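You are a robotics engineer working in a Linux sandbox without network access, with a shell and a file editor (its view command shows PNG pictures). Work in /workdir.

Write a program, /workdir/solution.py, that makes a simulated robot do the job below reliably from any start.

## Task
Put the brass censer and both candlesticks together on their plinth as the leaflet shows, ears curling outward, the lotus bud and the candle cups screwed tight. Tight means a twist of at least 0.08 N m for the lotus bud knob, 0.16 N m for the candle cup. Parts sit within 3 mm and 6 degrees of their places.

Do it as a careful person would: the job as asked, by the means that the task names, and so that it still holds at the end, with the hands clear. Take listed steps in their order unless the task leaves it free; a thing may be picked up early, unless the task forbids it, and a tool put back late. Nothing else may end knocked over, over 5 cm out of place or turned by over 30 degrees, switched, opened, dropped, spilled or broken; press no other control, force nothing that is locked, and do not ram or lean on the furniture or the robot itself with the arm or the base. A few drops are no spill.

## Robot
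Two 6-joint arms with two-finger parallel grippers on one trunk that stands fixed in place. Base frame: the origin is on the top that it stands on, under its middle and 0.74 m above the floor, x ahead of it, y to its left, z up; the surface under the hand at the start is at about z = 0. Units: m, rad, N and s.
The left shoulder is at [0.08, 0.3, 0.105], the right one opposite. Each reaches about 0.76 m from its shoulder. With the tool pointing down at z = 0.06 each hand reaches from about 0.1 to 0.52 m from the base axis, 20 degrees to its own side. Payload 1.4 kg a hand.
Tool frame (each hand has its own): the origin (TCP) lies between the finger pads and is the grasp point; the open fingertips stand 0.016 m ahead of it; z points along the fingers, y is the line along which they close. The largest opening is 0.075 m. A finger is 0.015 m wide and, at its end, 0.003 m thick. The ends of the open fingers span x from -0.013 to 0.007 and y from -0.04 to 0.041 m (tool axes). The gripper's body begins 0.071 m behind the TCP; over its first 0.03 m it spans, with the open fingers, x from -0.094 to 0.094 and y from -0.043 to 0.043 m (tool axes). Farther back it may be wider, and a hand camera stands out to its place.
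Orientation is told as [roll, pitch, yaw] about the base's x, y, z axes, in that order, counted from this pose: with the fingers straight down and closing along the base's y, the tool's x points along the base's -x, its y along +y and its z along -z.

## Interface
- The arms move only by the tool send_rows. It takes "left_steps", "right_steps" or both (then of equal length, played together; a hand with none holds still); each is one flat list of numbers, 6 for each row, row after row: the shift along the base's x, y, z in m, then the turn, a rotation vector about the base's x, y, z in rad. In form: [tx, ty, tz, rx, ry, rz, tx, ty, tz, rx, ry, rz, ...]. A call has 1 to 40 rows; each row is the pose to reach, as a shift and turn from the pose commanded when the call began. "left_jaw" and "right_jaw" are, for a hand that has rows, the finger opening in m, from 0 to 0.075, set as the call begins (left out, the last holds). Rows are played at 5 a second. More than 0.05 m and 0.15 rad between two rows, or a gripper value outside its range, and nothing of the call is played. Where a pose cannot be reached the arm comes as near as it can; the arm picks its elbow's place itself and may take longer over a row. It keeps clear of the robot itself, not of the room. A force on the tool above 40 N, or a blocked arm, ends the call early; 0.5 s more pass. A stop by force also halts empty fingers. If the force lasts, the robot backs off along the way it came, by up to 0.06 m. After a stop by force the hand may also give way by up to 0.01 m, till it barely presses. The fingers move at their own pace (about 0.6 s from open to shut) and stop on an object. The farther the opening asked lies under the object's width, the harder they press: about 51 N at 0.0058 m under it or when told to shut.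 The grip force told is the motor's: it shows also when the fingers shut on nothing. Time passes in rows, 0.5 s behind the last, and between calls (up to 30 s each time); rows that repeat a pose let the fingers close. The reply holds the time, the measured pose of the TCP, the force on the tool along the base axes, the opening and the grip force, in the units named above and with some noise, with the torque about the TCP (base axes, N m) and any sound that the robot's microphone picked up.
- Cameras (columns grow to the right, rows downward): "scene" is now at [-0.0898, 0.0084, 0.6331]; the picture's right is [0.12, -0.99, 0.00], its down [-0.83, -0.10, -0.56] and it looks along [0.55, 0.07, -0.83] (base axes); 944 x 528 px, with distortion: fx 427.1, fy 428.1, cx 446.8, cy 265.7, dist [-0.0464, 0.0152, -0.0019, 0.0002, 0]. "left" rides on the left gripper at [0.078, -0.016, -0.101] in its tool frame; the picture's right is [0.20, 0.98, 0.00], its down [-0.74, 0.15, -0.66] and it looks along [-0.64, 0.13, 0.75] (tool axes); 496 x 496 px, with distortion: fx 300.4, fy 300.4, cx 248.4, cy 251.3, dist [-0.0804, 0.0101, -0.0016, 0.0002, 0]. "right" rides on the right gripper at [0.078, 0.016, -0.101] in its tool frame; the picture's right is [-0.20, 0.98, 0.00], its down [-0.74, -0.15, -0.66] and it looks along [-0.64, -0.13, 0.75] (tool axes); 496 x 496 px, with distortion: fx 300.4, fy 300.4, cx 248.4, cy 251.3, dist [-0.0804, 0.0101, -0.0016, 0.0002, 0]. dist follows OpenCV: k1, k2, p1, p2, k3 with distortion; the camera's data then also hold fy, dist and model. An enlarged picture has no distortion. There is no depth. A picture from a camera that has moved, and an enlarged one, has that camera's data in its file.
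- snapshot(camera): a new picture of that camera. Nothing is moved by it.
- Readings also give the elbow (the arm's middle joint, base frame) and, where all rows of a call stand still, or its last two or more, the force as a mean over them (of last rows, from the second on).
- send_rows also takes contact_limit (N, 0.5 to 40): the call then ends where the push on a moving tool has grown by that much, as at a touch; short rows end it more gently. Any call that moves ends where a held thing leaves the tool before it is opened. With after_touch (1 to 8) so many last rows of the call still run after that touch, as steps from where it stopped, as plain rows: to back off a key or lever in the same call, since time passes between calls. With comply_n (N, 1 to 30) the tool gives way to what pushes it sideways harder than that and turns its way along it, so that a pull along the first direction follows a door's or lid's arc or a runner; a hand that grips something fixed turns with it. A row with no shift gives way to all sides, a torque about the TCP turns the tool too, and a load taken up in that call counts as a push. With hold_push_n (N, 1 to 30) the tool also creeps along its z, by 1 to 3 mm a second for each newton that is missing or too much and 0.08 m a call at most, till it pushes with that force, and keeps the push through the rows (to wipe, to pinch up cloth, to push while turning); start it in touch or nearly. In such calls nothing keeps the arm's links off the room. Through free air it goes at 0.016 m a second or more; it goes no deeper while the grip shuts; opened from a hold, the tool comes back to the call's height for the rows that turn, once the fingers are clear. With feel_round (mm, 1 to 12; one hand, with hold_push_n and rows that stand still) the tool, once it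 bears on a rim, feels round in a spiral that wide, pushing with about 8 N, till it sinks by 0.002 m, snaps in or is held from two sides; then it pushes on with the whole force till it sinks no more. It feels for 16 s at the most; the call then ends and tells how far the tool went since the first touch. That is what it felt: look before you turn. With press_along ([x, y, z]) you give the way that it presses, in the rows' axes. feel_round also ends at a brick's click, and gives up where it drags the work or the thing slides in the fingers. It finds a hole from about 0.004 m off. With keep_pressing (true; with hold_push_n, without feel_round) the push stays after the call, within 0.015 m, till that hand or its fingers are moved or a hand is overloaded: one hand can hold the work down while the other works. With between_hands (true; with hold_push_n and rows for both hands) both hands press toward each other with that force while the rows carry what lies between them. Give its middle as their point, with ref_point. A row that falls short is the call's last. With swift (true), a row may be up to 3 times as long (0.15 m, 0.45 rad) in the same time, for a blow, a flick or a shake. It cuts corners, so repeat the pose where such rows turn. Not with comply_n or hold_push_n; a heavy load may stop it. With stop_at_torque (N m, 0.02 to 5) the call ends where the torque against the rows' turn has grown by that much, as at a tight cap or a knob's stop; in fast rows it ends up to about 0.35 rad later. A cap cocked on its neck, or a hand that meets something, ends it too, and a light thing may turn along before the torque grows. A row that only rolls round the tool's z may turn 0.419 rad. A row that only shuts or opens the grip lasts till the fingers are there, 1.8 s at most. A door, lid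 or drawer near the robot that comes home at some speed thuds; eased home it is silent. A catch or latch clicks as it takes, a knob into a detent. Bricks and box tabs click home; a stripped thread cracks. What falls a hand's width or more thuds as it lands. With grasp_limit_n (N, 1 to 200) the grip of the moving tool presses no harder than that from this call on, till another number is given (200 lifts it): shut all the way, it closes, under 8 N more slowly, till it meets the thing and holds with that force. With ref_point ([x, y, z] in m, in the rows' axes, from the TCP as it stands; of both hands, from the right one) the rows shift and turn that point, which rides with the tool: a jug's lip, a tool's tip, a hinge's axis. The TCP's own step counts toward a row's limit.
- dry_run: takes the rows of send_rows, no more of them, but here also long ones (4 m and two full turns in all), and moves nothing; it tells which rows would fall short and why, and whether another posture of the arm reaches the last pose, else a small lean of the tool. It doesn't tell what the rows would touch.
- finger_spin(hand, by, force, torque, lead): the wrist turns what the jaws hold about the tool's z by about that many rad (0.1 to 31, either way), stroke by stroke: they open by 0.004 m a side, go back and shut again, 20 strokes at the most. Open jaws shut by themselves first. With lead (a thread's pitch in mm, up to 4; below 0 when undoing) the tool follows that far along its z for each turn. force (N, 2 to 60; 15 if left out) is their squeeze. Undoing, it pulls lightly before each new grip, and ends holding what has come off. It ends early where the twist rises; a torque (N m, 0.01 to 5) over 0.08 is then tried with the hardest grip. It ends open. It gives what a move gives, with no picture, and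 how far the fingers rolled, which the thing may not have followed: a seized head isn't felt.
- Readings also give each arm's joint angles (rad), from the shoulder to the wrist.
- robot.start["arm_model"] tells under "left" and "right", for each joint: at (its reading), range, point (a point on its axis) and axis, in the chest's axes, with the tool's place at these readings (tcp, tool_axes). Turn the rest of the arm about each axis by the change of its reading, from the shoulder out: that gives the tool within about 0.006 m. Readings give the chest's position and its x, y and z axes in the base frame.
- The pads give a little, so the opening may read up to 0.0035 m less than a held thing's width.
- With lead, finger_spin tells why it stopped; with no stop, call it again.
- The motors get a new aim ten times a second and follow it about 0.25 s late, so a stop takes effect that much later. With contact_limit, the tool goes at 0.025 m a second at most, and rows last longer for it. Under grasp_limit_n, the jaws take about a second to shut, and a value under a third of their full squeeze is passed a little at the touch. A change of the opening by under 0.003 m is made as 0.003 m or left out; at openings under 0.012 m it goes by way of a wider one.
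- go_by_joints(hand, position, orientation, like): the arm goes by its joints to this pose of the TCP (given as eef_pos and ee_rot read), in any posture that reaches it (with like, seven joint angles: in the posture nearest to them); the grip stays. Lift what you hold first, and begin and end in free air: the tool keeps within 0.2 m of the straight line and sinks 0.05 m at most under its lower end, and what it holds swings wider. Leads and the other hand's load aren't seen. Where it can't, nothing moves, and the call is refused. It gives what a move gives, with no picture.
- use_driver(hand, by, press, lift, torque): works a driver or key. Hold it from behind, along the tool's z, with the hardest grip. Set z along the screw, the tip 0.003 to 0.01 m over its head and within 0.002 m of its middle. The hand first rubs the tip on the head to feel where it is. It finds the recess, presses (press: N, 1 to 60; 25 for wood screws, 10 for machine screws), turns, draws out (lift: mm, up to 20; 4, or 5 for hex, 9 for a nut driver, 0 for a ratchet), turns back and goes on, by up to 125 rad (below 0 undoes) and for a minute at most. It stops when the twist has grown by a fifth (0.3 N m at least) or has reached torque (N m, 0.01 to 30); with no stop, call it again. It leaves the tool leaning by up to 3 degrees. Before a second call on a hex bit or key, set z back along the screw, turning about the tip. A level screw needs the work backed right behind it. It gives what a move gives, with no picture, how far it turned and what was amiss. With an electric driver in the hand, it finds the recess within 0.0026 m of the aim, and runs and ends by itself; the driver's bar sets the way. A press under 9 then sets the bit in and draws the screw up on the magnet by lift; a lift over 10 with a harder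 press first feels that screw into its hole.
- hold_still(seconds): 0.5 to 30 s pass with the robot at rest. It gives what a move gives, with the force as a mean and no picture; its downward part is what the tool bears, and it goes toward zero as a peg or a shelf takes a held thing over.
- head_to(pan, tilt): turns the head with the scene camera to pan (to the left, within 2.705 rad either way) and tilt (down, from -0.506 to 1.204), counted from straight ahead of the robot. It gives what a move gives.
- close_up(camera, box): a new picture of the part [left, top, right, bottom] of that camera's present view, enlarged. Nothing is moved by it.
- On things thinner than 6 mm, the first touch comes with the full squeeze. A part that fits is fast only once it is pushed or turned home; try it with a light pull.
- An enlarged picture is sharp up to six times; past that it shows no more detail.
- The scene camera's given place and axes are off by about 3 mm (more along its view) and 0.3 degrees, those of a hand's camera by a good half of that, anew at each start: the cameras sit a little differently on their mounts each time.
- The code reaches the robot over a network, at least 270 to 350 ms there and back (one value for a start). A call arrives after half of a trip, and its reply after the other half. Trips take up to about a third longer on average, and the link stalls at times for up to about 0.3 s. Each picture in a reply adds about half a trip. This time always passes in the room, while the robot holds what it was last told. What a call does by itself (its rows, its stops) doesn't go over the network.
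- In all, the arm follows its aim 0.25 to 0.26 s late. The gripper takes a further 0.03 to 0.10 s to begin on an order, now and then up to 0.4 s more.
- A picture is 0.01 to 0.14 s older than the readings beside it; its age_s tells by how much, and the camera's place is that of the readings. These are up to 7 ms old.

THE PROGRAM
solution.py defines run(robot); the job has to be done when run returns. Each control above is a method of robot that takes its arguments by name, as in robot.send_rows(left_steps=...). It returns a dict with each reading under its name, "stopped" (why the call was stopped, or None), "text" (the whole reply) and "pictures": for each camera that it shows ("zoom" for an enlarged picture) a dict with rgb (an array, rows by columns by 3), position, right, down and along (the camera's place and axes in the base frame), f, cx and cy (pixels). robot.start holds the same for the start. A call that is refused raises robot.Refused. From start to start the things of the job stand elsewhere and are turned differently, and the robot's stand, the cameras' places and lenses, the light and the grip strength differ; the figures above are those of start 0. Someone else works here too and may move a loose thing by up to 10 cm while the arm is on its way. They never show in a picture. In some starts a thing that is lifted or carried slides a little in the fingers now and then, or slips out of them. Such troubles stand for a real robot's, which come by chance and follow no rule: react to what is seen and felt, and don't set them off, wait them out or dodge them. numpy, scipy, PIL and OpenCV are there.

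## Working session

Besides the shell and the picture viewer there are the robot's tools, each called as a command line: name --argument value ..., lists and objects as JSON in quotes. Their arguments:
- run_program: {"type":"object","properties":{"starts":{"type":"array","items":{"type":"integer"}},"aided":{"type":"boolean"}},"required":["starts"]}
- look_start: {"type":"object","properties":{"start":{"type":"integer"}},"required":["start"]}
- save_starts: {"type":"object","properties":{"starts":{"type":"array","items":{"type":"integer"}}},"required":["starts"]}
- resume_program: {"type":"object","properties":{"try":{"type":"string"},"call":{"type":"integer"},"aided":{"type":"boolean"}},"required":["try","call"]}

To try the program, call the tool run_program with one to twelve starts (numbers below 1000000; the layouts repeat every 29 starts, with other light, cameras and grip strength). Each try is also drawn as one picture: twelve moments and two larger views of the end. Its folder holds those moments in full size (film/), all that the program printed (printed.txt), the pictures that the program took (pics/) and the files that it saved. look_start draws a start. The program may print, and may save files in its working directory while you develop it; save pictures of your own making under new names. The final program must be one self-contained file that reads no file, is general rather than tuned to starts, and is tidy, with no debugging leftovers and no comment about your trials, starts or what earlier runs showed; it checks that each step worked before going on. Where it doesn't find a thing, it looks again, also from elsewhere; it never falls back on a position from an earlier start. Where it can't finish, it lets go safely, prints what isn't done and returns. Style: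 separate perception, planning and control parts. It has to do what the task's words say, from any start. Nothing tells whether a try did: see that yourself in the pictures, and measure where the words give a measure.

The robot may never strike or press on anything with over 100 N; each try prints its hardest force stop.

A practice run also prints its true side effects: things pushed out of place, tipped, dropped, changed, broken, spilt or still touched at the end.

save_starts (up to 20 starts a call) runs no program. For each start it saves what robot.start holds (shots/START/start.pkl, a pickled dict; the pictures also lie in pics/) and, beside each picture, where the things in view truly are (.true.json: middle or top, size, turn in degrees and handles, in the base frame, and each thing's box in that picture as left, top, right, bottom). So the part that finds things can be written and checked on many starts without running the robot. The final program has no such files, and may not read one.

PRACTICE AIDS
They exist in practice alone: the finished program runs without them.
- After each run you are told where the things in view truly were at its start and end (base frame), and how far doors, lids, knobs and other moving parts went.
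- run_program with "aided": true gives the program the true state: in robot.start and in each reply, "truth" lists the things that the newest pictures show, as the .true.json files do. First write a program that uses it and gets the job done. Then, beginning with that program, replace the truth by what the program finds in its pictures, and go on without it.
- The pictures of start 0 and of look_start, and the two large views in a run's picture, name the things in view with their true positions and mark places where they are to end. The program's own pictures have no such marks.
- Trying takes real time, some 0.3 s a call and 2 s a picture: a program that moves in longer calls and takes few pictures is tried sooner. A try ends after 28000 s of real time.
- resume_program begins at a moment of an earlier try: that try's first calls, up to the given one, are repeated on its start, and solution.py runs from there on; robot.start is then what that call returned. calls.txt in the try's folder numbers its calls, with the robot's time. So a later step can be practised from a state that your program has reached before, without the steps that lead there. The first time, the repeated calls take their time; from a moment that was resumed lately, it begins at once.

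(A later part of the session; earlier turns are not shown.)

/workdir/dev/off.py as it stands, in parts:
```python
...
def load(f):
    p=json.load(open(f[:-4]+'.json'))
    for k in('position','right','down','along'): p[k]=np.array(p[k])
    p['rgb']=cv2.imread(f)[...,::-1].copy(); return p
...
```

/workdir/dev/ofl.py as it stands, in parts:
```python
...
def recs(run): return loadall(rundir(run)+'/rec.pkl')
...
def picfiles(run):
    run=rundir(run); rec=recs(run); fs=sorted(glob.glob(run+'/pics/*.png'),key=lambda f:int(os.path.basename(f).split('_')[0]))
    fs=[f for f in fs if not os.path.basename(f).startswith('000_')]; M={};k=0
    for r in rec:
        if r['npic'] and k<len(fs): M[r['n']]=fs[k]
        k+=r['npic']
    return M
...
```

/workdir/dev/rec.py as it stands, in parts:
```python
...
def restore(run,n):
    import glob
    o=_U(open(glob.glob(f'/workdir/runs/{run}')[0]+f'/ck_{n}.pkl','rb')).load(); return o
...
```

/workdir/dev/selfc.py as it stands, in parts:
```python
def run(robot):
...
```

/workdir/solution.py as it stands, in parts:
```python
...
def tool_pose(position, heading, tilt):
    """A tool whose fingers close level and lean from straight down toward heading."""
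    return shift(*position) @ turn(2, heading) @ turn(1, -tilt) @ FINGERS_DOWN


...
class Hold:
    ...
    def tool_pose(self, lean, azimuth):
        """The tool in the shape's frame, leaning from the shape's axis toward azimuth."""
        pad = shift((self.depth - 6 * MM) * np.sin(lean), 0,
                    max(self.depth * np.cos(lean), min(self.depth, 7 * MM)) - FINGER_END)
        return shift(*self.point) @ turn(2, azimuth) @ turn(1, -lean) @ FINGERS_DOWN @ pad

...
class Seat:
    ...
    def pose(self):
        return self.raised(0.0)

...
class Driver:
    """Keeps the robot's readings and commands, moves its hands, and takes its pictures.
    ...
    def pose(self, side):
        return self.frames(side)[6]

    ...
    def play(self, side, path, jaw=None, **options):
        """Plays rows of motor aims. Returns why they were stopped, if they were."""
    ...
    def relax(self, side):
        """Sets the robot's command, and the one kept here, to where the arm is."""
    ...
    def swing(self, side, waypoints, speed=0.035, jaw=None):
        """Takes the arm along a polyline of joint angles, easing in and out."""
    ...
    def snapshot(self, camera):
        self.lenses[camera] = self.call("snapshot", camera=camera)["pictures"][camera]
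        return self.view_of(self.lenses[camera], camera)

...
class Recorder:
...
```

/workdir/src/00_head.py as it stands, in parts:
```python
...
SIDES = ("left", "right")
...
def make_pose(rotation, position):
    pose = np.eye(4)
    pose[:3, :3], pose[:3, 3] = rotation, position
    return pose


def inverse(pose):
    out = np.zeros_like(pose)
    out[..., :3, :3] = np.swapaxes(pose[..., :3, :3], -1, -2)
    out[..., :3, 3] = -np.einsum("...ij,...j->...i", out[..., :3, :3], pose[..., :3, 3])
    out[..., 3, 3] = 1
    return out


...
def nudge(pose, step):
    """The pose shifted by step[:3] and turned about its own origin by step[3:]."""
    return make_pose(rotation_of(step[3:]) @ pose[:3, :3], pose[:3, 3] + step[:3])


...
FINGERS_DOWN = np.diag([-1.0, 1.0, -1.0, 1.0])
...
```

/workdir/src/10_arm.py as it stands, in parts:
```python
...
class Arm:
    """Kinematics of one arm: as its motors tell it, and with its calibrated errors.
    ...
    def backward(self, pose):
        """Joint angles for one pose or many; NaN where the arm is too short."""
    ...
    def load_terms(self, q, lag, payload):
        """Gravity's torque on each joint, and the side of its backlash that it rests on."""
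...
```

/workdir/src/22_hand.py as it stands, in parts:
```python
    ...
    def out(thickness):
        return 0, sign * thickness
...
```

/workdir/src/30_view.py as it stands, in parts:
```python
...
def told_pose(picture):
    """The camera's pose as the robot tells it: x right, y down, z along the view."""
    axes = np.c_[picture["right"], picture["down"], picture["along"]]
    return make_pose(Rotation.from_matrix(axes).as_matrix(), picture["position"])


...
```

```bash
cd /workdir && cat src/56_planner.py src/40_find.py; cat /tmp/t4.py
```

```text
# =============================================================================
# Planning: the next move
# =============================================================================

def parked(arm):
    """Joint angles with the hand out to its side, above all parts."""
    heading = 1.3 * arm.sign
    return arm.backward(tool_pose([*arm.base[:2] + 0.34 * turn(2, heading)[:2, 0], 0.27], heading, 0.7))


def best_lookout(arm, lens, mount, eye, places, weights, scene, rng):
    """The raised posture in which the head (at eye) and the hand's camera see the most weight of places.

    Returns that weight, the posture, and the middle of what the head sees.
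    """
    q = rng.uniform([-2.2, -1.2, 0.8, 0, 0.3, -1.9], [2.2, 0.9, 2.9, 1.45, 2.8, 1.9], (6000, 6))
    tools = arm.forward(q)
    q = q[(abs(tools[:, 2, 3] - scene.floor() - 0.1) < 0.06) & (tools[:, 2, 2] < -0.5) & (tools[:, 0, 3] > 0)][:400]
    q = q[clearance(arm, q, WIDE_OPEN, scene.things(), floor=scene.floor()) > 0.025][:150]
    lens, choices = copy.copy(lens), [(0.0, parked(arm), places[weights.argmax()])]
    for angles in q:
        frames = arm.true_frames(angles)
        bodies, lens.pose = robot_bodies(arm.side, frames, WIDE_OPEN), frames[6] @ mount
        by_head = weights * ~hidden(eye, places, bodies, 8 * MM)
        seen = np.maximum(0.7 * by_head, weights * well_seen(lens, places, bodies[3:])).sum()
        choices.append((seen, angles, np.average(places, 0, by_head + 1e-9)))
    return max(choices, key=lambda choice: choice[0])


class Move:
    """A part is taken with a grasp, to go to a seat; with no seat, to lie better."""

    def __init__(self, part, grasp, seat):
        self.part, self.grasp, self.seat, self.tries = part, grasp, seat, 0


class Planner:
    """Chooses which part goes next, with which hand and grasp, and by what way."""

    def __init__(self, arms, scene, rng):
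        self.arms, self.scene, self.rng, self.shunned = arms, scene, rng, []

    def spot(self, shape, pose, rise, without=(), **details):
        others = {OTHER[side]: robot_bodies(side, arm.frames(parked(arm)), WIDE_OPEN)
                  for side, arm in self.arms.items()}
        return Spot(shape, pose, rise, self.scene.things(without), others, shunned=self.shunned, **details)

    def source(self, part):
        spot = self.spot(part.shape, part.pose, 35 * MM, [part], part=part)
        spot.rise = max([spot.rise] + [body.box[:, 2].max() - part.pose[2, 3] + HOVER for body in spot.brushed])
        return spot

    def target(self, seat, without=()):
        return self.spot(seat.shape, seat.pose, seat.entry + HOVER, without, seat=seat)

    def next_move(self, seats):
        """The first move toward filling one of the seats, which all take the same shape."""
        parts = [part for part in self.scene.loose if part.shape is seats[0].shape]
        sources = [self.source(part) for part in parts]
        pairs = list(itertools.product(sources, [self.target(seat, parts) for seat in seats]))
        direct = {pair: direct_grasp(self.arms, *pair) for pair in pairs}
        cost = {(a, b): direct[a, b].cost if direct[a, b] else 20 + 5 * norm(a.pose[:3, 3] - b.pose[:3, 3])
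                for a, b in pairs}

        def with_twin(pair):
            return 1.001 * cost[pair] + sum(cost[other] for other in pairs if not set(other) & set(pair))

        for source, target in sorted(pairs, key=with_twin):
            if direct[source, target]:
                return Move(source.part, direct[source, target], target.seat)
            move = self.by_relay(source, target) or self.by_handover(source, target)
            if move:
                return move
        grasps = [(grasp, source) for source in sources for arm in self.arms.values() for grasp in source.grasps(arm)]
        if not grasps:
            raise Trouble(f"no hand can get at the {seats[0].shape.name}")
        grasp, source = min(grasps, key=lambda choice: choice[0].cost + self.rng.uniform(0, 2))
        return Move(source.part, grasp, None)

    def by_relay(self, source, target):
        """A move to a place on the table where the part stands and can be gripped anew."""
        if source.shape is EAR:
            return None
        users = [[arm for arm in self.arms.values() if np.isfinite(spot.table(arm)).any()] for spot in (source, target)]
        best = None
        for place in self.free_places(source.part, users)[:10] if all(users) else ():
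            for rest in source.shape.turned(np.eye(4), 60 * DEG):
                seat = Seat(source.shape, offset=shift(*place) @ rest)
                first = direct_grasp(self.arms, source, self.target(seat, [source.part]))
                second = first and direct_grasp(self.arms, self.spot(source.shape, seat.pose, 35 * MM, [source.part]),
                                                target)
                if second:
                    first.cost += second.cost
                    if cheapest([best and best.grasp, first]) is first:
                        best = Move(source.part, first, seat)
            if best and best.grasp.cost < 8:
                break
        return best

    def by_handover(self, source, target):
        handover = cheapest([best_handover(self.arms, source.grasps(self.arms[side]),
                                           target.grasps(self.arms[OTHER[side]]),
                                           self.scene.things([source.part]), self.rng) for side in SIDES])
        return handover and Move(source.part, handover.giving, target.seat)

    def handover(self, grip, seat):
        """A handover of the gripped part to a grasp that can seat it; None if there is none."""
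        takings = self.target(seat).grasps(self.arms[OTHER[grip.side]])
        return best_handover(self.arms, [Grasp(grip.side, grip.hold, inverse(grip.pose))], takings,
                             self.scene.things(), self.rng)

    def free_places(self, part, users):
        """Places on the table with room for a part, well apart; first those handy to an arm of each group."""
        places = level_grid((0.05, 0.52), (-0.7, 0.7), 0.02, 0.0).reshape(-1, 3)
        places = places[(places[:, :2] @ self.scene.table[:, :2].T + self.scene.table[:, 2]).max(1) < 0]
        room = np.min([body.shape.distance(apply(inverse(body.pose), places + 0.015 * UP))
                       for body in self.scene.things([part]) + [POST_BODY]], 0) - part.shape.high[0]
        costs = (0.03 / np.maximum(room, MM)) ** 2
        for arms in users:
            costs += np.min([((norm(places[:, :2] - arm.base[:2]) - 0.35) / 0.15) ** 4 for arm in arms], 0)
        chosen = []
        for index in np.argsort(costs):
            if room[index] > 0.012 and all(norm(places[index] - other) > 0.05 for other in chosen):
                chosen.append(places[index])
        return chosen

    def place_to_rest(self, grip):
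        """A seat on the table where the gripped part can be left."""
        shape, arm = grip.part.shape, self.arms[grip.side]
        places = self.free_places(grip.part, [[arm], [arm], [self.arms[OTHER[grip.side]]]])[:12]
        lowest = sorted(shape.rests, key=lambda rest: apply(rest, shape.centre)[2])[:2]
        for rest, place in itertools.product([np.eye(4)] * (shape is not EAR) + lowest, places):
            for pose in self.rng.permutation(shape.turned(rest, 30 * DEG)):
                seat = Seat(shape, offset=shift(*place) @ pose)
                room = gaps_between([(seat.pose[None], shape.clusters[0], 0.0)], self.scene.things())[0]
                if room > 0.01 and self.target(seat).spin_for(arm, grip):
                    return seat
        raise Trouble(f"there is no place to set the {shape.name} down")

    def stroke(self, seat, press, longest):
        spot = self.spot(seat.shape, seat.pose, 0.0, [seat.part])
        return cheapest([best_stroke(arm, spot, press, longest) for arm in self.arms.values()])


# =============================================================================
# Perception: finding things
# =============================================================================

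SURE, LIKELY = 0.7, 0.5
TABLE_AREA = (-0.06, 0.72), (-0.88, 0.88)
EAR_IN_BLOCK = shift(z=5 * MM) @ turn(1, 3 * DEG)


def table_coloured(rgb):
    return rgb[..., 2] - rgb[..., 0] > 0.03 * (rgb[..., 2] + rgb[..., 0])


def grown(mask, pixels):
    return cv2.dilate(mask.astype(np.uint8), cv2.getStructuringElement(cv2.MORPH_ELLIPSE, (2 * pixels + 1,) * 2))


def find_plinth(view, arms):
    """The best place for the plinth's dark red top in a wide view; None if none is good."""
    step, half = 4 * MM, 52
    grid = level_grid((-0.1, 0.7), (-0.7, 0.7), step, PLINTH_TOP)
    colours = view.colours_at(grid)
    red, green, blue = np.moveaxis(colours, -1, 0)
    evidence = ((red - green > 0.03 * (red + green)) & (red - green > 1.3 * (green - blue))) * 1.0 - table_coloured(colours)
    evidence *= cv2.remap(silhouette(view, arms), view.pixels(grid).astype(np.float32), None, cv2.INTER_NEAREST) == 0
    offsets, best = level_grid((-half * step, (half + 0.5) * step), (-half * step, (half + 0.5) * step), step, 0), None
    for yaw in np.arange(0, 180, 2) * DEG:
        outside = (abs(apply(turn(2, -yaw), offsets)) - PLINTH.high)[..., :2].max(-1)
        top, border = outside < 0, (outside > 0) & (outside < 0.025)
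        score = cv2.filter2D(evidence, -1, top / top.sum() - border / border.sum(), borderType=cv2.BORDER_CONSTANT)
        if score.max() > (best[0] if best else 0.8):
            best = score.max(), standing(*grid.reshape(-1, 3)[score.argmax(), :2], 0, yaw)
    return best and Body(PLINTH, best[1], spread(5, 5, 1.5, 0.15, 0.15, 2))


def find_leaflet(landmarks, rng):
    """The leaflet's leaning board as an obstacle, from the landmarks in its print; None if they show none."""
    points = landmarks[(abs(landmarks - [0.58, 0, 0.17]) < [0.27, 0.8, 0.13]).all(1)]
    if len(points) < 30:
        return None
    corners = points[rng.integers(0, len(points), (200, 3))]
    normals = np.cross(corners[:, 1] - corners[:, 0], corners[:, 2] - corners[:, 0])
    near = (abs(((points[:, None] - corners[:, 0]) * unit(normals)).sum(-1)) < 4 * MM) & (norm(normals) > 1e-3)
    points = points[near[:, near.sum(0).argmax()]]
    if len(points) < 25:
        return None
    normal = np.linalg.svd(points - points.mean(0), full_matrices=False)[2][2]
    frame = standing(*points.mean(0)[:2], 0, np.arctan(normal[1] / normal[0]))
    local = apply(inverse(frame), points) / MM
    slope, foot = np.polyfit(local[:, 2], local[:, 0], 1)
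    left, right = np.percentile(local[:, 1], [1, 99])
    span = min(left - 30, right - 400), max(right + 30, left + 400)
    side = [(foot - 6, 0), (foot + 285 * slope - 6, 285), (foot + 285 * slope + 40, 285), (foot + 285 * slope + 90, 0)]
    return Body(Shape("leaflet", [Piece(np.array([(x, y, z) for x, z in side for y in span]) * MM, "paper", None)]), frame)


def brass_blobs(view, known):
    """Patches of brass on the table that no known body explains, as (place, radius), largest first."""
    explained = silhouette(view, [body for body in known if body.shape is not PLINTH])
    brass = (tint(view.smooth, "brass") > 0.8) & (grown(explained, 2 if view.camera == "scene" else 7) == 0)
    count, labels, boxes, _ = cv2.connectedComponentsWithStats(grown(brass, 2))
    table = table_coloured(view.smooth) | (silhouette(view, [body for body in known if body.shape is PLINTH]) > 0)
    blobs = []
    for label in np.flatnonzero(boxes[1:, 4] > 40) + 1:
        left, top, width, height, _ = boxes[label]
        window = np.s_[max(top - 8, 0):top + height + 8, max(left - 8, 0):left + width + 8]
        own = labels[window] == label
        place = view.on_level([left + width / 2, top + height / 2], 0.02)[0]
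        scale = view.scale_at(place)
        area, radius = (brass[window] & own).sum() / scale ** 2, max(width, height) / 2 / scale
        on_table = all(low < value < high for value, (low, high) in zip(place, TABLE_AREA))
        if on_table and area > 1.1e-4 and radius < 0.15 and table[window][(grown(own, 6) > 0) & ~own].mean() > 0.15:
            blobs.append((area, place, radius))
    return [blob[1:] for blob in sorted(blobs, key=lambda blob: -blob[0])]


def well_seen(view, points, blockers):
    """Which points a wide view shows with room for a part around them."""
    pixels, mask = view.pixels(points), past_fingers(view)
    seen = view.inside(pixels, 30) & ((norm(points - view.eye) < 0.5) | (view.camera == "scene"))
    for corner in itertools.product((-25, 25), repeat=2):
        seen[seen] = mask[tuple((pixels[seen] + corner).astype(int).T[::-1])] > 0
    seen[seen] = ~hidden(view.eye, points[seen], blockers, 8 * MM)
    return seen


def usual_rests(shape):
    """How a part stands at the start: upright, but the bud lies and the ears are in their block."""
    if shape is KNOB:
        return [rest for rest in shape.rests if abs(rest[2, 2]) < 0.5]
    return [EAR_IN_BLOCK if shape is EAR else np.eye(4)]


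def post_under(ear):
    """The piece of the ear block that an ear stands in; none if it lies."""
    upright = ear.shape is EAR and lean_of(ear.pose) < 15 * DEG
    return [Body(EAR_POST, standing(*ear.pose[:2, 3], 0, yaw_of(ear.pose)))] * int(upright)


def likely_bodies(view, place, radius, guesses, known):
    """Slides each guess, a (shape, rest), over a blob. Returns the bodies that match best, in order."""
    scale = 750
    patch = view.patch(view.pixels(place), int((2 * radius + 0.03) * scale), scale / view.scale_at(place))
    level = np.clip((tint(patch.rgb, "brass") - 0.35) / 0.55, 0, 1)
    unseen = (silhouette(patch, [body for body in known if body.shape.look != "wood"]) > 0) | ~patch.rgb.any(2)
    level[unseen] = 0.4
    spot = np.array(np.mgrid[:len(level), :len(level)]) - len(level) / 2
    blob = max((level * ~unseen)[np.hypot(*spot) < 1.2 * radius * scale].sum(), 1)
    matches = []
    for shape, rest in guesses:
        height, ranked = apply(rest, shape.centre)[2], []
        start = view.on_level(view.pixels(place), height)[0]
        for pose in shape.turned(rest, 15 * DEG):
            body = Body(shape, shift(*(start - apply(pose, shape.centre))[:2]) @ pose)
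            hulls = [hull for hull, piece in zip(hulls_of(patch, body), shape.pieces) if piece.look == "brass"]
            mask = paint(np.zeros(level.shape, np.uint8), hulls)
            left, top, width, tall = cv2.boundingRect(grown(mask, 5))
            mask = mask[top:top + tall, left:left + width].astype(np.float32)
            if not 0 < mask.sum() < 4 * blob:
                continue
            rim = mask - cv2.GaussianBlur(mask, (0, 0), 2.0)
            fill = cv2.matchTemplate(level, mask, cv2.TM_CCORR) / mask.sum()
            score = cv2.matchTemplate(level, rim, cv2.TM_CCORR) / (rim * mask).sum() * fill
            score += 0.3 * fill * min(mask.sum() / blob, 1)
            rows, columns = np.mgrid[:len(score), :len(score[0])]
            score[np.hypot(columns - left, rows - top) > (radius + 0.01) * scale] = 0
            _, best, _, corner = cv2.minMaxLoc(score)
            moved = patch.on_level(patch.pixels(start) + corner - [left, top], height)[0]
            ranked.append((best, Body(shape, shift(*(moved - start)) @ body.pose)))
        matches += sorted(ranked, key=lambda match: -match[0])[:2]
    matches.sort(key=lambda match: -match[0])
    return [body for score, body in matches[:6] if score > max(0.3, 0.7 * matches[0][0])]


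def brass_shown(view, bodies, others):
    """For each body: how much of it shows beside all else, and how much of that is brass-coloured."""
    masks = [paint(np.zeros(view.size[::-1], np.uint8),
                   [hull for hull, piece in zip(hulls_of(view, body), body.shape.pieces) if piece.look == "brass"])
             for body in bodies]
    alone = sum(masks, silhouette(view, [other for other in others if other.shape.look != "wood"])) == 1
    shares = []
    for body, mask in zip(bodies, masks):
        colours = view.rgb[alone & (mask > 0)]
        shown = len(colours) / max(mask.sum(), 1) * view.inside(view.pixels(body.box)).mean()
        shares.append((shown, (tint(colours, "brass") > 0.5).sum() / max(len(colours), 1)))
    return shares


def identify(view, place, radius, guesses, known):
    """The part that best explains a blob in an enlarged view; None if none does."""
    bodies = likely_bodies(view, place, radius, guesses, known)
    for body in bodies:
        tilt = 0.3 if lean_of(body.pose) < DEG else 2 if post_under(body) else 8
        body.doubt = spread(4, 4, 1.5, tilt, tilt, 10)
        others = known + post_under(body)
        found = fit_bodies([body], [view], others, [spread(0.01, 0.01, 0.01, 1e-3, 1e-3, 1e-3)], 3 * MM)
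        shown = len(found[0, 0][0]) / found[0, 0][0].whole if found else 0.0
        body.support *= min(1.0, brass_shown(view, [body], others)[0][1] / 0.75, shown / 0.55)
    return max((body for body in bodies if body.support > SURE), key=lambda body: body.evidence, default=None)


def merged(bodies):
    """Bodies that sit on one another as one, in the frame of the first, set upright."""
    frame = bodies[0].pose
    pieces = [Piece(apply(inverse(frame) @ body.pose, piece.corners), piece.look, piece.give, piece.round)
              for body in bodies for piece in body.shape.pieces]
    return Body(bodies[0].shape if len(bodies) == 1 else Shape("stack", pieces), standing(*frame[:3, 3], yaw_of(frame)))


def table_plane(points, spreads):
    """The change of frame that lays measured points of the table top on z = 0."""
    rows, weights = np.c_[points[:, :2], np.ones(len(points))], 1 / spreads ** 2
    for _ in range(5):
        normal = rows.T @ (rows * weights[:, None]) + np.diag(np.array([0.4 * DEG, 0.4 * DEG, 5 * MM]) ** -2)
        plane = np.linalg.solve(normal, rows.T @ (weights * points[:, 2]))
        weights = 1 / (spreads ** 2 + (rows @ plane - points[:, 2]) ** 2)
    return nudge(np.eye(4), np.array([0, 0, -plane[2], -plane[1], plane[0], 0]))


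exec(open('/workdir/dev/ofl.py').read())
run='018_start0'; R={r['n']:r for r in recs(run)}
def truth(n,name,near):
    c=[t for t in R[n]['reply'].get('truth',[]) if name in t['name']]
    return min((np.array(t['centre']) for t in c),key=lambda p:norm(p-near),default=None)
g=None
for k in fits(run,['grip']):
    if not (150<k['n']<175 or 200<k['n']<256 or 280<k['n']<316): continue
    name=k['prior'][0][0]; sh=shapes()[name]; side=[v[1] for v in k['views'] if v[1]!='scene'][0]
    tool=k['frames'][side][6]
    if g is None or g[0]!=(name,side): g=((name,side),inverse(tool)@k['post'][0])
    pred=apply(tool@g[1],sh.middle); fit=apply(k['post'][0],sh.middle); t=truth(k['n'],name,pred); tp=truth(k['n'],'plinth',pred)
    q=np.delete(R[k['n']]['reply'].get(side+'_joint angles',[0]*7),2) if side+'_joint angles' in R[k['n']]['reply'] else None
    print(k['n'],side,name[-5:],'true-pred',((t-pred)/MM).round(1),'true-fit',((t-fit)/MM).round(1),'plinth true-fit',((tp-apply(k['post'][1],PLINTH.middle))/MM).round(1) if len(k['post'])>1 else '',tp)
```

```bash
cd /workdir && cat > /tmp/t6.py <<'E'
exec(open('/workdir/dev/ofl.py').read())
def aims(run):
    R=recs(run); arms={s:Arm(s) for s in SIDES}; cmd={}; out=[]; qs={}
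    for r in R:
        a=r['args']; rep=r['reply']
        if 'left_eef_pos' not in rep: continue
        now={}
        for s in SIDES:
            spin=Rotation.from_euler('xyz',rep[s+'_ee_rot']).as_matrix(); now[s]=arms[s].backward(make_pose(spin,rep[s+'_eef_pos'])@FINGERS_DOWN)
        if r['name']=='go_by_joints':
            cmd[a['hand']]=make_pose(Rotation.from_euler('xyz',a['orientation']).as_matrix(),a['position'])@FINGERS_DOWN
        if r['name']=='send_rows':
            for s in SIDES:
                if s+'_steps' in a and s in cmd:
                    rows=np.reshape(a[s+'_steps'],(-1,6)); path=arms[s].backward(np.array([cmd[s]]+[nudge(cmd[s],x) for x in rows])); cmd[s]=nudge(cmd[s],rows[-1])
                    out.append(dict(n=r['n'],side=s,path=path,q=now[s],q0=qs[s],w=rep[s+'_width'],stopped=rep['stopped']))
        qs=now
    return out
if __name__=='__main__':
  for run in('018_start0','018_start1'):
    A=aims(run)
    for o in A:
        if (140<o['n']<215 and run[-1]=='0') or (run[-1]=='1' and 100<o['n']<135):
            print(o['n'],o['side'][0],len(o['path'])-1,round(o['w'],3),'moved',((o['q']-o['q0'])*1e3).round(0),'aim-q',((o['path'][-1]-o['q'])*1e3).round(1))
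E
python3 /tmp/t6.py
```

```text
141 l 10 0.075 moved [ -969.   587.  -868.   -71.  -688. -1726.] aim-q [ -7.8   5.1  -8.4  -7.7  -7.4 -11.5]
142 r 28 0.062 moved [2202.  706. -471. -139.  145.  292.] aim-q [ 3.4 10.6 -5.3  1.   5.9  1.1]
145 r 8 0.062 moved [ 219.  175.   27. -195.    7.   12.] aim-q [-1.1 10.2 -0.6 -2.5 -1.5 -3.5]
148 r 4 0.062 moved [-12. 110. -93. -15.  -4. -10.] aim-q [-2.   6.2 -0.6 -6.9 -0.1 -6.5]
149 r 4 0.062 moved [ -3.  46. -41.  -4.   1.  -8.] aim-q [-1.5  4.   0.4 -6.5  4.4 -2.4]
150 r 4 0.043 moved [ 0. -2.  2. -2.  0. -5.] aim-q [-1.7  5.9 -1.9 -4.3  4.2  2.7]
151 r 6 0.043 moved [   0.   21. -177.  160.    0.   12.] aim-q [  0.8 -18.4 -28.9 -35.4   5.2   1. ]
154 r 7 0.043 moved [-118. -527.  720. -174. -153. -203.] aim-q [  1.5 -31.2 -11.4 -48.1   1.5  -1.2]
158 r 8 0.043 moved [-111. -540.  732. -189. -144. -202.] aim-q [ -5.4 -26.7 -10.  -51.1 -10.8  -4.3]
161 r 6 0.043 moved [  -8.   15.   75. -106.  -10.   -3.] aim-q [ -4.  -18.5  -8.1 -55.  -10.5  -2.7]
162 r 2 0.043 moved [ -5.  -6.  12. -16.  -4.   0.] aim-q [  0.2 -25.1 -10.7 -55.6  -4.3   1. ]
163 r 2 0.043 moved [  9.   0.   9. -14.   4.   1.] aim-q [  3.6 -14.  -15.7 -51.4  -3.2   0.2]
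166 r 2 0.043 moved [ 2. -6. -2. 19. -2. -1.] aim-q [  6.1 -21.8 -27.  -44.    3.8   2.1]
167 r 2 0.043 moved [ 5.  1. -5. -5.  8.  2.] aim-q [  2.2 -10.9 -25.2 -50.   -0.5   4.7]
170 r 2 0.043 moved [-5. 13. -5. -5.  3.  1.] aim-q [ -5.8  -9.  -30.4 -48.2  -8.   -1.2]
171 r 2 0.043 moved [-3.  5. -9.  6. -1. -3.] aim-q [ -4.7 -12.6 -24.4 -45.2  -7.9  -3.8]
174 r 4 0.043 moved [ -1.   9.  21. -24.   1.  -3.] aim-q [ -6.    8.8  12.3 -24.   -2.7  -4. ]
175 r 2 0.043 moved [ 3. -1.  2. -3. -0. -0.] aim-q [-2.6  0.9 -2.3  2.4  0.2  0.3]
176 r 4 0.062 moved [-3. -0.  0.  0. -1. -2.] aim-q [ 0.3  1.3 -2.6  2.1  1.2  1.8]
177 r 5 0.062 moved [ -21. -120.  -25.  155.   -9.  -17.] aim-q [-4.6 -9.3 -5.8  4.9 -5.5 -4.2]
180 r 23 0.062 moved [-2144.    98.  -755.   539.   162.   151.] aim-q [ -7.6   5.9 -18.    7.1  -8.1  -7.4]
181 l 21 0.062 moved [1943.   79.  374. -312.  -39.   77.] aim-q [ 3.2  1.1  2.7 -2.3 -8.5 -2. ]
184 l 6 0.062 moved [ 327.    2.  159. -136.  -26.   -9.] aim-q [ 1.1  4.7  3.3 -4.9 -5.4 -2.1]
187 l 4 0.062 moved [ 11.  85.  15. -98.  -8.  -5.] aim-q [ 1.1  3.9  6.5 -7.5 -6.  -4.1]
188 l 4 0.062 moved [ -5.  32.   9. -42.  -2.   3.] aim-q [-5.8  4.6  5.8 -7.7 -5.  -2.2]
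189 l 4 0.043 moved [-3.  0.  0. -2. -6. -3.] aim-q [-3.   4.3  5.4 -6.1  0.8  1.1]
190 l 6 0.043 moved [  -4.  -26. -105.  137.   -5.    2.] aim-q [ -2.5 -25.5 -22.8 -29.4   3.7  -1.3]
195 l 3 0.043 moved [ 3. -1.  7. -2. -4.  3.] aim-q [  0.9 -24.  -12.2 -37.7  -2.1  -1.5]
198 l 6 0.043 moved [  7.  18.  60. -75.   2.   1.] aim-q [  1.9 -16.   -6.7 -45.8   1.4   0.6]
199 l 2 0.043 moved [ -8.  -2.  16. -23.   2.  -2.] aim-q [ -2.4 -25.5 -13.6 -36.5   2.3  -2.3]
200 l 2 0.043 moved [ 2. -1.  4.  1. -2. -1.] aim-q [  6.3 -18.9 -18.4 -35.8   5.6   2.7]
203 l 2 0.043 moved [ 7.  3. -4.  4.  3. -1.] aim-q [  4.5 -10.7 -28.9 -27.5   4.2   2.6]
204 l 2 0.043 moved [-3.  5. -7.  0.  4.  3.] aim-q [ -2.3 -13.  -25.4 -28.5  -1.9  -0.1]
207 l 2 0.043 moved [-2. -2. -0. -1. -3. -2.] aim-q [ -4.  -26.7  -9.9 -43.   -2.7  -3.6]
208 l 2 0.043 moved [-2. -6.  7. -5.  1.  2.] aim-q [ -3.1 -22.8 -11.5 -41.6   2.2  -1.5]
211 l 2 0.043 moved [ 4.  6.  1. -2. -3. -6.] aim-q [  3.7 -16.9 -16.6 -35.1  -0.5  -0.4]
214 l 5 0.043 moved [ -2.   5.  24. -35.   9.   7.] aim-q [ -3.9   9.4  32.6 -24.3  10.2   2.2]
101 r 24 0.075 moved [-2345.  -810.   262.   -60. -1018.   444.] aim-q [ 2.9 -8.4 11.3 -5.9 -0.6  7.6]
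102 l 24 0.062 moved [1745.  609. -222. -419.   58.  128.] aim-q [-1.2  9.9 -5.7 -5.7 -6.8 -2.8]
105 l 9 0.062 moved [ 428.  155.  -62. -101.    2.   27.] aim-q [  6.5  10.1  -0.2 -11.3   3.9   2. ]
108 l 4 0.062 moved [  3.  89. -44. -46.  -1.  -3.] aim-q [  4.6  11.  -14.9  -0.7   5.9  -5.8]
109 l 4 0.062 moved [  1.  49. -55.  -2.   9.  -3.] aim-q [ 0.8  5.8  0.2 -4.5 -1.6 -4.8]
110 l 4 0.043 moved [-0. -1.  1. -5. -7. -1.] aim-q [ 1.1  6.8 -1.   0.6  5.  -3.9]
111 l 6 0.043 moved [  -5.   -6. -127.  132.   -1.    1.] aim-q [ -3.6 -30.  -20.6 -41.3  -0.7  -0.7]
114 l 4 0.043 moved [ 57. -56.  91. -23.   3.  -0.] aim-q [  0.6 -42.   -9.4 -54.   -2.4   1.2]
118 l 3 0.043 moved [ 20. -13.  26.  -4.  -1.   5.] aim-q [  3.5 -43.2  -3.7 -55.6   3.6  -3.2]
121 l 7 0.043 moved [ 207. -297.  406. -123.   -7.   -4.] aim-q [  3.1 -34.7 -10.8 -56.2   0.7  -2. ]
124 l 6 0.043 moved [  5.   3.  62. -73.   3.  -9.] aim-q [  2.8 -28.3 -14.  -51.9   5.1   0.4]
125 l 2 0.043 moved [-2. -1.  7. -8.  1.  5.] aim-q [  1.9 -22.3 -14.8 -49.8   4.7   5.6]
126 l 2 0.043 moved [ 1.  4.  5. -3.  1.  1.] aim-q [  0.1 -19.7 -15.9 -50.4   1.6  -3.5]
129 l 4 0.043 moved [ -5.   4.  22. -20. -10.  -3.] aim-q [-4.5 10.4 18.7 -4.4  1.5 -3.9]
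130 l 2 0.043 moved [ 1.  0. -2.  2.  1. -0.] aim-q [-1.4 -0.8  1.6 -2.2 -0.6  0.5]
131 l 4 0.062 moved [ 1. -0. -1.  1.  1.  1.] aim-q [-2.5 -0.7  2.6 -3.4 -1.3 -0.3]
132 l 5 0.062 moved [  10. -114.   33.   81.    3.    5.] aim-q [-1.1 -5.6  6.3  0.3 -2.8  1.2]
```

```bash
cd /workdir && cat > /tmp/t7.py <<'E'
__name__='x'
exec(open('/tmp/t6.py').read())
run='018_start0'; A={o['n']:o for o in aims(run)}
job=restore(run,115); rig=job.driver.rig
last={}
for r in recs(run):
    n=r['n']
    if n in A: last[A[n]['side']]=A[n]
    if not (157<n<175 or 194<n<212): continue
    if n in A:
        o=A[n]; print(n,round(r['reply']['clock'],1),'rows',[((p-o['path'][-1])*1e3).round(0) for p in o['path'][-3:-1]],'aim-q',((o['path'][-1]-o['q'])*1e3).round(1))
    elif r['args'].get('camera') in SIDES:
        s=r['args']['camera']; q=rig.arms[s].backward(told_pose(load(picfiles(run)[n]))@inverse(rig.told_mounts[s]))
        print(n,'   pic',r['reply'].get('clock'),'aim-q',((last[s]['path'][-1]-q)*1e3).round(1))
E
python3 /tmp/t7.py
```

```text
158 262.0 rows [array([  19.,   86., -117.,   30.,   25.,   32.]), array([  6.,  28., -39.,  10.,   8.,  11.])] aim-q [ -5.4 -26.7 -10.  -51.1 -10.8  -4.3]
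160    pic None aim-q [ -6.2 -26.7  -8.7 -52.3 -13.1  -4.6]
161 265.1 rows [array([  3.,  -2., -22.,  35.,   4.,   1.]), array([ 1., -1., -6., 10.,  1.,  0.])] aim-q [ -4.  -18.5  -8.1 -55.  -10.5  -2.7]
162 266.4 rows [array([ 0., 13., -9., 16., -3., -4.]), array([ 3.,  3., -4.,  9.,  0., -0.])] aim-q [  0.2 -25.1 -10.7 -55.6  -4.3   1. ]
163 267.6 rows [array([-13., -12.,  -4.,  10.,  -5.,   0.]), array([-1., -1., -1.,  5., -1.,  0.])] aim-q [  3.6 -14.  -15.7 -51.4  -3.2   0.2]
165    pic None aim-q [  1.9 -14.3 -13.6 -55.1  -4.2  -0.4]
166 269.8 rows [array([ -4.,  14.,  13., -26.,  -5.,  -1.]), array([-1.,  1.,  3., -6., -2., -0.])] aim-q [  6.1 -21.8 -27.  -44.    3.8   2.1]
167 271.1 rows [array([ -1., -12.,   3.,  11.,  -4.,  -5.]), array([-1., -1.,  2.,  1., -3., -1.])] aim-q [  2.2 -10.9 -25.2 -50.   -0.5   4.7]
169    pic None aim-q [  1.2 -12.3 -23.8 -51.2  -3.6   5.6]
170 273.3 rows [array([ 13., -15.,  10.,   3.,   4.,   5.]), array([ 2., -6.,  4.,  1.,  1.,  0.])] aim-q [ -5.8  -9.  -30.4 -48.2  -8.   -1.2]
171 274.6 rows [array([ 2., -2.,  3., -9.,  1.,  5.]), array([ 1., -1.,  2., -1.,  1.,  1.])] aim-q [ -4.7 -12.6 -24.4 -45.2  -7.9  -3.8]
173    pic None aim-q [ -5.9 -13.6 -22.9 -45.4 -10.   -3.8]
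174 277.3 rows [array([  1., -24., -37., -28.,  -6.,   3.]), array([  0., -11., -15., -18.,  -4.,   2.])] aim-q [ -6.    8.8  12.3 -24.   -2.7  -4. ]
195 309.4 rows [array([-2.,  7., -8.,  7.,  3.,  1.]), array([-1.,  2., -3.,  2.,  1.,  0.])] aim-q [  0.9 -24.  -12.2 -37.7  -2.1  -1.5]
197    pic None aim-q [ -0.5 -24.5 -11.9 -38.   -3.5  -1.7]
198 312.5 rows [array([ -1.,  -4., -18.,  24.,  -2.,   0.]), array([-0., -1., -5.,  7., -0.,  0.])] aim-q [  1.9 -16.   -6.7 -45.8   1.4   0.6]
199 313.8 rows [array([12., 11., -9., 14., -3.,  5.]), array([ 9.,  1., -5.,  8., -2.,  5.])] aim-q [ -2.4 -25.5 -13.6 -36.5   2.3  -2.3]
200 315.0 rows [array([-11.,  -6.,   1.,  -1.,  -2.,  -4.]), array([-1.,  0.,  0.,  0., -1., -0.])] aim-q [  6.3 -18.9 -18.4 -35.8   5.6   2.7]
202    pic None aim-q [  4.2 -18.5 -18.2 -36.4   2.5   2.5]
203 317.2 rows [array([ -5., -11.,  15., -12.,  -2.,   1.]), array([-1., -3.,  5., -3., -3.,  0.])] aim-q [  4.5 -10.7 -28.9 -27.5   4.2   2.6]
204 318.6 rows [array([10., -3.,  4.,  1.,  2., -0.]), array([ 7., -2.,  3., -0., -0., -0.])] aim-q [ -2.3 -13.  -25.4 -28.5  -1.9  -0.1]
206    pic None aim-q [ -3.6 -12.5 -24.3 -30.3  -3.6  -0.6]
207 320.8 rows [array([  3.,  16., -16.,  16.,   3.,   5.]), array([ 1.,  2., -4.,  4.,  1.,  1.])] aim-q [ -4.  -26.7  -9.9 -43.   -2.7  -3.6]
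208 322.1 rows [array([ 1.,  2., -6.,  4., -6., -4.]), array([ 1.,  2., -4.,  3., -3.,  0.])] aim-q [ -3.1 -22.8 -11.5 -41.6   2.2  -1.5]
210    pic None aim-q [ -4.4 -23.5 -11.5 -41.6  -0.3  -2.6]
211 324.3 rows [array([-11., -12.,   4.,  -5.,   5.,   5.]), array([-6., -1., -0., -0.,  1.,  1.])] aim-q [  3.7 -16.9 -16.6 -35.1  -0.5  -0.4]
```

```bash
cd /workdir && grep -E "settle|  miss" runs/018_start0/log.txt | head -40; cat > /tmp/t8.py <<'E'
__name__='x'
exec(open('/tmp/t6.py').read())
for run in('018_start0','018_start1'):
  for side in SIDES:
    arm=Arm(side); A=[o for o in aims(run) if o['side']==side and not o['stopped'] and o['w']>0.0605 and len(o['path'])>4 and not np.isnan(o['path']).any()]
    print(run,side,len(A))
    for j in range(6):
        rows=[];y=[]
        for o in A:
            d=o['path'][-1,j]-o['path'][-4,j]
            if abs(o['q'][j]-o['q0'][j])<0.03 or abs(d)<0.012: continue
            t=arm.load_terms(o['q'],0,0)[0][j] if j else 0
            rows.append([1,np.sign(d),np.sign(d)*abs(t),t,d]); y.append((o['path'][-1,j]-o['q'][j])*1e3)
        rows=np.array(rows);y=np.array(y); c=np.linalg.lstsq(rows,y,rcond=None)[0]
        c2=np.linalg.lstsq(rows[:,:2],y,rcond=None)[0]
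        print('  j',j,len(y),'b,f,f*|t|,t,v',c.round(1),'res',(y-rows@c).std().round(1),'| simple',c2.round(1),(y-rows[:,:2]@c2).std().round(1),'|t|',abs(rows[:,3]).mean().round(2))
E
python3 /tmp/t8.py
```

```text
[161 265s]    settle [-1.7 -1.8 -2.8 -0.8  0.6  0. ]
[162 266s]    settle [-0.6 -1.8 -1.  -0.2  0.4 -0.1]
[163 268s]    settle [-1.  -0.8 -1.3 -0.1  0.1 -0. ]
[165 268s]   miss [ 0.7  0.8 -2.1  0.3  0.   0. ] 0.0428
[166 270s]    settle [-2.  -1.6 -1.9 -0.1  0.4  0.2]
[167 271s]    settle [-0.5  0.6  0.4  0.1 -0.1  0.1]
[169 271s]   miss [-2.9 -1.5  1.1  0.  -0.1  0.2] 0.0428
[170 273s]    settle [-1.3 -0.4 -0.9 -0.1 -0.   0. ]
[171 275s]    settle [ 0.1 -0.1  0.  -0.2  0.1  0. ]
[173 275s]   miss [ 0.   0.2  0.3 -0.3 -0.  -0.1] 0.0428
[198 312s]    settle [-1.9  0.3 -0.8  0.3  0.5 -0.1]
[199 314s]    settle [-0.1  0.2 -1.6 -0.   0.1 -0. ]
[200 315s]    settle [-1.   1.1 -0.9  0.1  0.3 -0.1]
[202 315s]   miss [-0.4  2.3 -1.3 -0.   0.   0.2] 0.0428
[203 317s]    settle [-1.3  1.3 -1.4  0.1  0.1 -0.1]
[204 319s]    settle [ 0.2 -0.1 -0.3  0.  -0.1  0.2]
[206 319s]   miss [ 0.3 -0.6  0.8  0.3  0.   0.1] 0.0428
[207 321s]    settle [-0.1 -1.5  1.1  0.   0.1 -0.1]
[208 322s]    settle [ 0.3 -0.5  1.4 -0.2 -0.1  0.1]
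[210 322s]   miss [ 0.7  0.1  0.8 -0.1 -0.1  0.3] 0.0428
[211 324s]    settle [ 0.   0.1 -1.3  0.1  0.1 -0.2]
[213 324s]   miss [-1.  -1.3  4.2  0.3  0.2 -0.5] 0.0428
[216 330s]    settle [ 0.3 -0.2 -0.7  0.1  0.1  0.1]
[217 331s]    settle [ 1.  -0.9  0.5 -0.2 -0.2 -0.1]
[218 332s]    settle [ 0.5 -0.3  0.9 -0.2 -0.1 -0. ]
[220 332s]   miss [ 1.1  1.2 -3.5 -0.8 -0.6  0.2] 0.0428
[221 335s]    settle [-1.4  0.4 -1.4  0.2  0.1 -0. ]
[222 336s]    settle [-0.1  0.7  0.1  0.1  0.1  0.1]
[224 336s]   miss [0.3 0.6 0.2 1.1 0.6 0.2] 0.0428
[225 338s]    settle [ 0.6 -0.2  2.2 -0.  -0.1  0.1]
[226 339s]    settle [-0.   0.2 -2.1 -0.1 -0.   0. ]
[228 339s]   miss [-0.8  1.  -0.2 -0.1 -0.   0. ] 0.0428
[229 342s]    settle [-1.1  1.3 -0.5  0.   0.  -0. ]
[230 343s]    settle [ 0.2 -0.7  0.6 -0.  -0.  -0.1]
[232 343s]   miss [ 0.4 -1.7  2.5 -0.2 -0.2 -0. ] 0.0428
[235 348s]    settle [ 0.8  0.4 -0.9  0.2 -0.1  0.3]
[236 349s]    settle [-0.  -0.4  1.2 -0.   0.  -0.2]
[237 351s]    settle [ 1.7 -0.5  1.8 -0.  -0.2  0.5]
[239 351s]   miss [ 2.3  0.4 -1.   0.1 -0.5  0.5] 0.0428
[240 353s]    settle [-1.7  1.  -1.8  0.3  0.3 -0.3]
018_start0 left 43
  j 0 29 b,f,f*|t|,t,v [ 0.1  1.8  0.   0.  13.2] res 3.1 | simple [0.  3.6] 3.3 |t| 0.0
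  j 1 34 b,f,f*|t|,t,v [ 1.5  3.4  0.3 -0.3 -3.5] res 3.1 | simple [0.2 4. ] 3.2 |t| 5.54
  j 2 32 b,f,f*|t|,t,v [-27.3   2.9  -0.1   5.   10.5] res 4.2 | simple [0.3 3.4] 4.6 |t| 5.55
  j 3 33 b,f,f*|t|,t,v [-0.2  3.9  1.9  0.7  7.1] res 3.8 | simple [0.  5.6] 3.8 |t| 0.76
  j 4 21 b,f,f*|t|,t,v [ 1.   1.3  2.   1.9 30.5] res 3.1 | simple [1.  4.3] 3.8 |t| 0.14
  j 5 25 b,f,f*|t|,t,v [ 0.9  2.3 54.9 13.2 15.6] res 3.0 | simple [0.4 5.4] 3.6 |t| 0.01
018_start0 right 31
  j 0 24 b,f,f*|t|,t,v [ 0.1  1.9  0.   0.  10.7] res 3.1 | simple [-0.1  3.1] 3.2 |t| 0.0
  j 1 28 b,f,f*|t|,t,v [  0.5   5.4   0.1   0.2 -11.3] res 2.9 | simple [1.5 5. ] 3.1 |t| 6.02
  j 2 24 b,f,f*|t|,t,v [-38.  -10.9   3.1   6.7  -6.1] res 5.1 | simple [-1.2  5.8] 5.3 |t| 5.51
  j 3 21 b,f,f*|t|,t,v [ 0.7 -0.4  3.   0.9 14. ] res 4.2 | simple [0.9 2.5] 4.4 |t| 0.75
  j 4 20 b,f,f*|t|,t,v [-0.5  4.8 -0.9 -9.3 -7.6] res 2.6 | simple [-0.4  4.8] 3.1 |t| 0.14
  j 5 23 b,f,f*|t|,t,v [ -0.4   3.5 -16.3  58.9   0.8] res 3.7 | simple [-0.3  3. ] 3.9 |t| 0.01
018_start1 left 22
  j 0 16 b,f,f*|t|,t,v [  0.8   4.6   0.    0.  -13.4] res 3.3 | simple [1.2 2.9] 3.4 |t| 0.0
  j 1 19 b,f,f*|t|,t,v [  1.9   5.6   0.4  -0.1 -35.6] res 3.8 | simple [1.  5.5] 4.5 |t| 6.73
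  j 2 16 b,f,f*|t|,t,v [ -8.   30.4  -4.    1.2 -29.4] res 4.1 | simple [-1.3  5.3] 4.8 |t| 5.66
  j 3 17 b,f,f*|t|,t,v [  5.3   3.8   0.4  -6.1 -15.3] res 3.8 | simple [0.3 3.6] 4.1 |t| 0.79
  j 4 13 b,f,f*|t|,t,v [ 1.6  4.2 10.8  2.4 -8.9] res 2.8 | simple [1.6 4.8] 3.1 |t| 0.14
  j 5 15 b,f,f*|t|,t,v [  0.7   0.6 222.    3.9   4.6] res 3.5 | simple [1.4 4. ] 4.0 |t| 0.01
018_start1 right 85
  j 0 62 b,f,f*|t|,t,v [-0.   3.6  0.   0.  -6.5] res 5.5 | simple [-0.   3.1] 5.5 |t| 0.0
  j 1 63 b,f,f*|t|,t,v [ -0.9  -0.2   0.9   0.1 -12. ] res 3.7 | simple [0.8 3.5] 4.1 |t| 4.4
  j 2 70 b,f,f*|t|,t,v [ 9.5 17.6 -2.3 -1.7  3.9] res 10.7 | simple [0.7 5.8] 10.8 |t| 5.34
  j 3 63 b,f,f*|t|,t,v [ -9.3  17.2 -22.    7.3  72.4] res 13.0 | simple [-2.4  5.5] 15.1 |t| 0.64
  j 4 45 b,f,f*|t|,t,v [ 0.5  4.   6.6  3.7 -9.2] res 2.2 | simple [0.5 3.8] 2.3 |t| 0.07
  j 5 60 b,f,f*|t|,t,v [   0.7    5.6 -180.5  -61.6    3.2] res 5.3 | simple [1.1 4.8] 5.5 |t| 0.01
```

```bash
cd /workdir && cat dev/mk.sh && cat > dev/servo.py <<'E'
def run(robot):
    robot=Recorder(robot); d=Driver(robot); side='left'; arm=d.arms[side]
    q0=arm.backward(tool_pose([0.36,0.3,0.22],0,0.7))
    d.swing(side,[arm.backward(tool_pose([*d.pose(side)[:2,3],0.165],0,0.15)),q0]); d.relax(side)
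    out=[]
    steps=np.r_[np.arange(0,21,2),np.arange(18,-21,-2),np.arange(-18,21,2),np.arange(16,-41,-4),np.arange(-36,1,4)]
    for k,s in enumerate(steps):
        aim=q0+s*1e-3*np.array([1,1,-1,1,1,1])
        d.play(side,aim[None]); qa=d.q[side].copy(); qj=np.delete(d.readings[side+'_joint angles'],2)
        qp=d.snapshot(side).q if k%2==0 else qa*np.nan
        out.append((s,aim,qa,qj,qp,d.readings[side+'_eef_pos']))
    pickle.dump(out,open('servo.pkl','wb'))
E
dev/mk.sh dev/servo.py; tail -3 solution.py
```

```text
#!/bin/bash
cd /workdir; cat src/[0-8]*.py dev/rec.py "$@" > solution.py; python3 -m py_compile solution.py; date
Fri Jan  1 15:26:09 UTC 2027
        qp=d.snapshot(side).q if k%2==0 else qa*np.nan
        out.append((s,aim,qa,qj,qp,d.readings[side+'_eef_pos']))
    pickle.dump(out,open('servo.pkl','wb'))
```

run_program --starts '[0]'

```text
start 0: the program ran to its end; ended at 100 s after 116 calls; force stops 0; side effects: none; picture: runs/020_start0/film.png
truly, at the start (base frame, m): altar plinth middle [0.258, -0.02, 0.013], turned -12.0 degrees; censer stand middle [0.333, 0.228, 0.028], turned -26.0 degrees; censer bowl middle [0.136, 0.492, 0.038], turned 87.0 degrees; censer ear middle [0.241, -0.176, 0.048], turned -89.0 degrees; censer ear middle [0.286, -0.176, 0.048], turned -89.0 degrees; censer lid middle [0.286, -0.295, 0.022], turned 179.0 degrees; candlestick foot middle [0.364, 0.338, 0.074], turned -110.0 degrees; fluted stem middle [0.266, 0.534, 0.025], turned 1.0 degrees; drip pan middle [0.442, 0.466, 0.008], turned 101.0 degrees; candlestick foot middle [0.422, 0.123, 0.074], turned 23.0 degrees; drip pan middle [0.424, -0.419, 0.008], turned 66.0 degrees; plain neck middle [0.47, -0.305, 0.019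], turned 178.0 degrees; lotus bud knob middle [0.526, -0.255, 0.013], turned 107.0 degrees; candle cup middle [0.182, 0.21, 0.017], turned 177.0 degrees; candle cup middle [0.419, -0.195, 0.017], turned -109.0 degrees; ear block middle [0.264, -0.166, 0.013], turned -89.0 degrees
truly, at the end (base frame, m): altar plinth middle [0.258, -0.02, 0.013], turned -12.0 degrees; censer stand middle [0.333, 0.228, 0.028], turned -26.0 degrees; censer bowl middle [0.136, 0.492, 0.038], turned 87.0 degrees; censer ear middle [0.241, -0.176, 0.048], turned -89.0 degrees; censer ear middle [0.286, -0.176, 0.048], turned -89.0 degrees; censer lid middle [0.286, -0.295, 0.022], turned 179.0 degrees; candlestick foot middle [0.364, 0.338, 0.074], turned -110.0 degrees; fluted stem middle [0.266, 0.534, 0.025], turned 1.0 degrees; drip pan middle [0.442, 0.466, 0.008], turned 101.0 degrees; plain neck middle [0.219, 0.461, 0.019], turned -104.0 degrees; candlestick foot middle [0.422, 0.123, 0.074], turned 23.0 degrees; drip pan middle [0.424, -0.419, 0.008], turned 66.0 degrees; plain neck middle [0.47, -0.305, 0.019], turned 178.0 degrees; lotus bud knob middle [0.526, -0.255, 0.013], turned 107.0 degrees; candle cup middle [0.182, 0.21, 0.017], turned 177.0 degrees; candle cup middle [0.419, -0.195, 0.017], turned -109.0 degrees
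```

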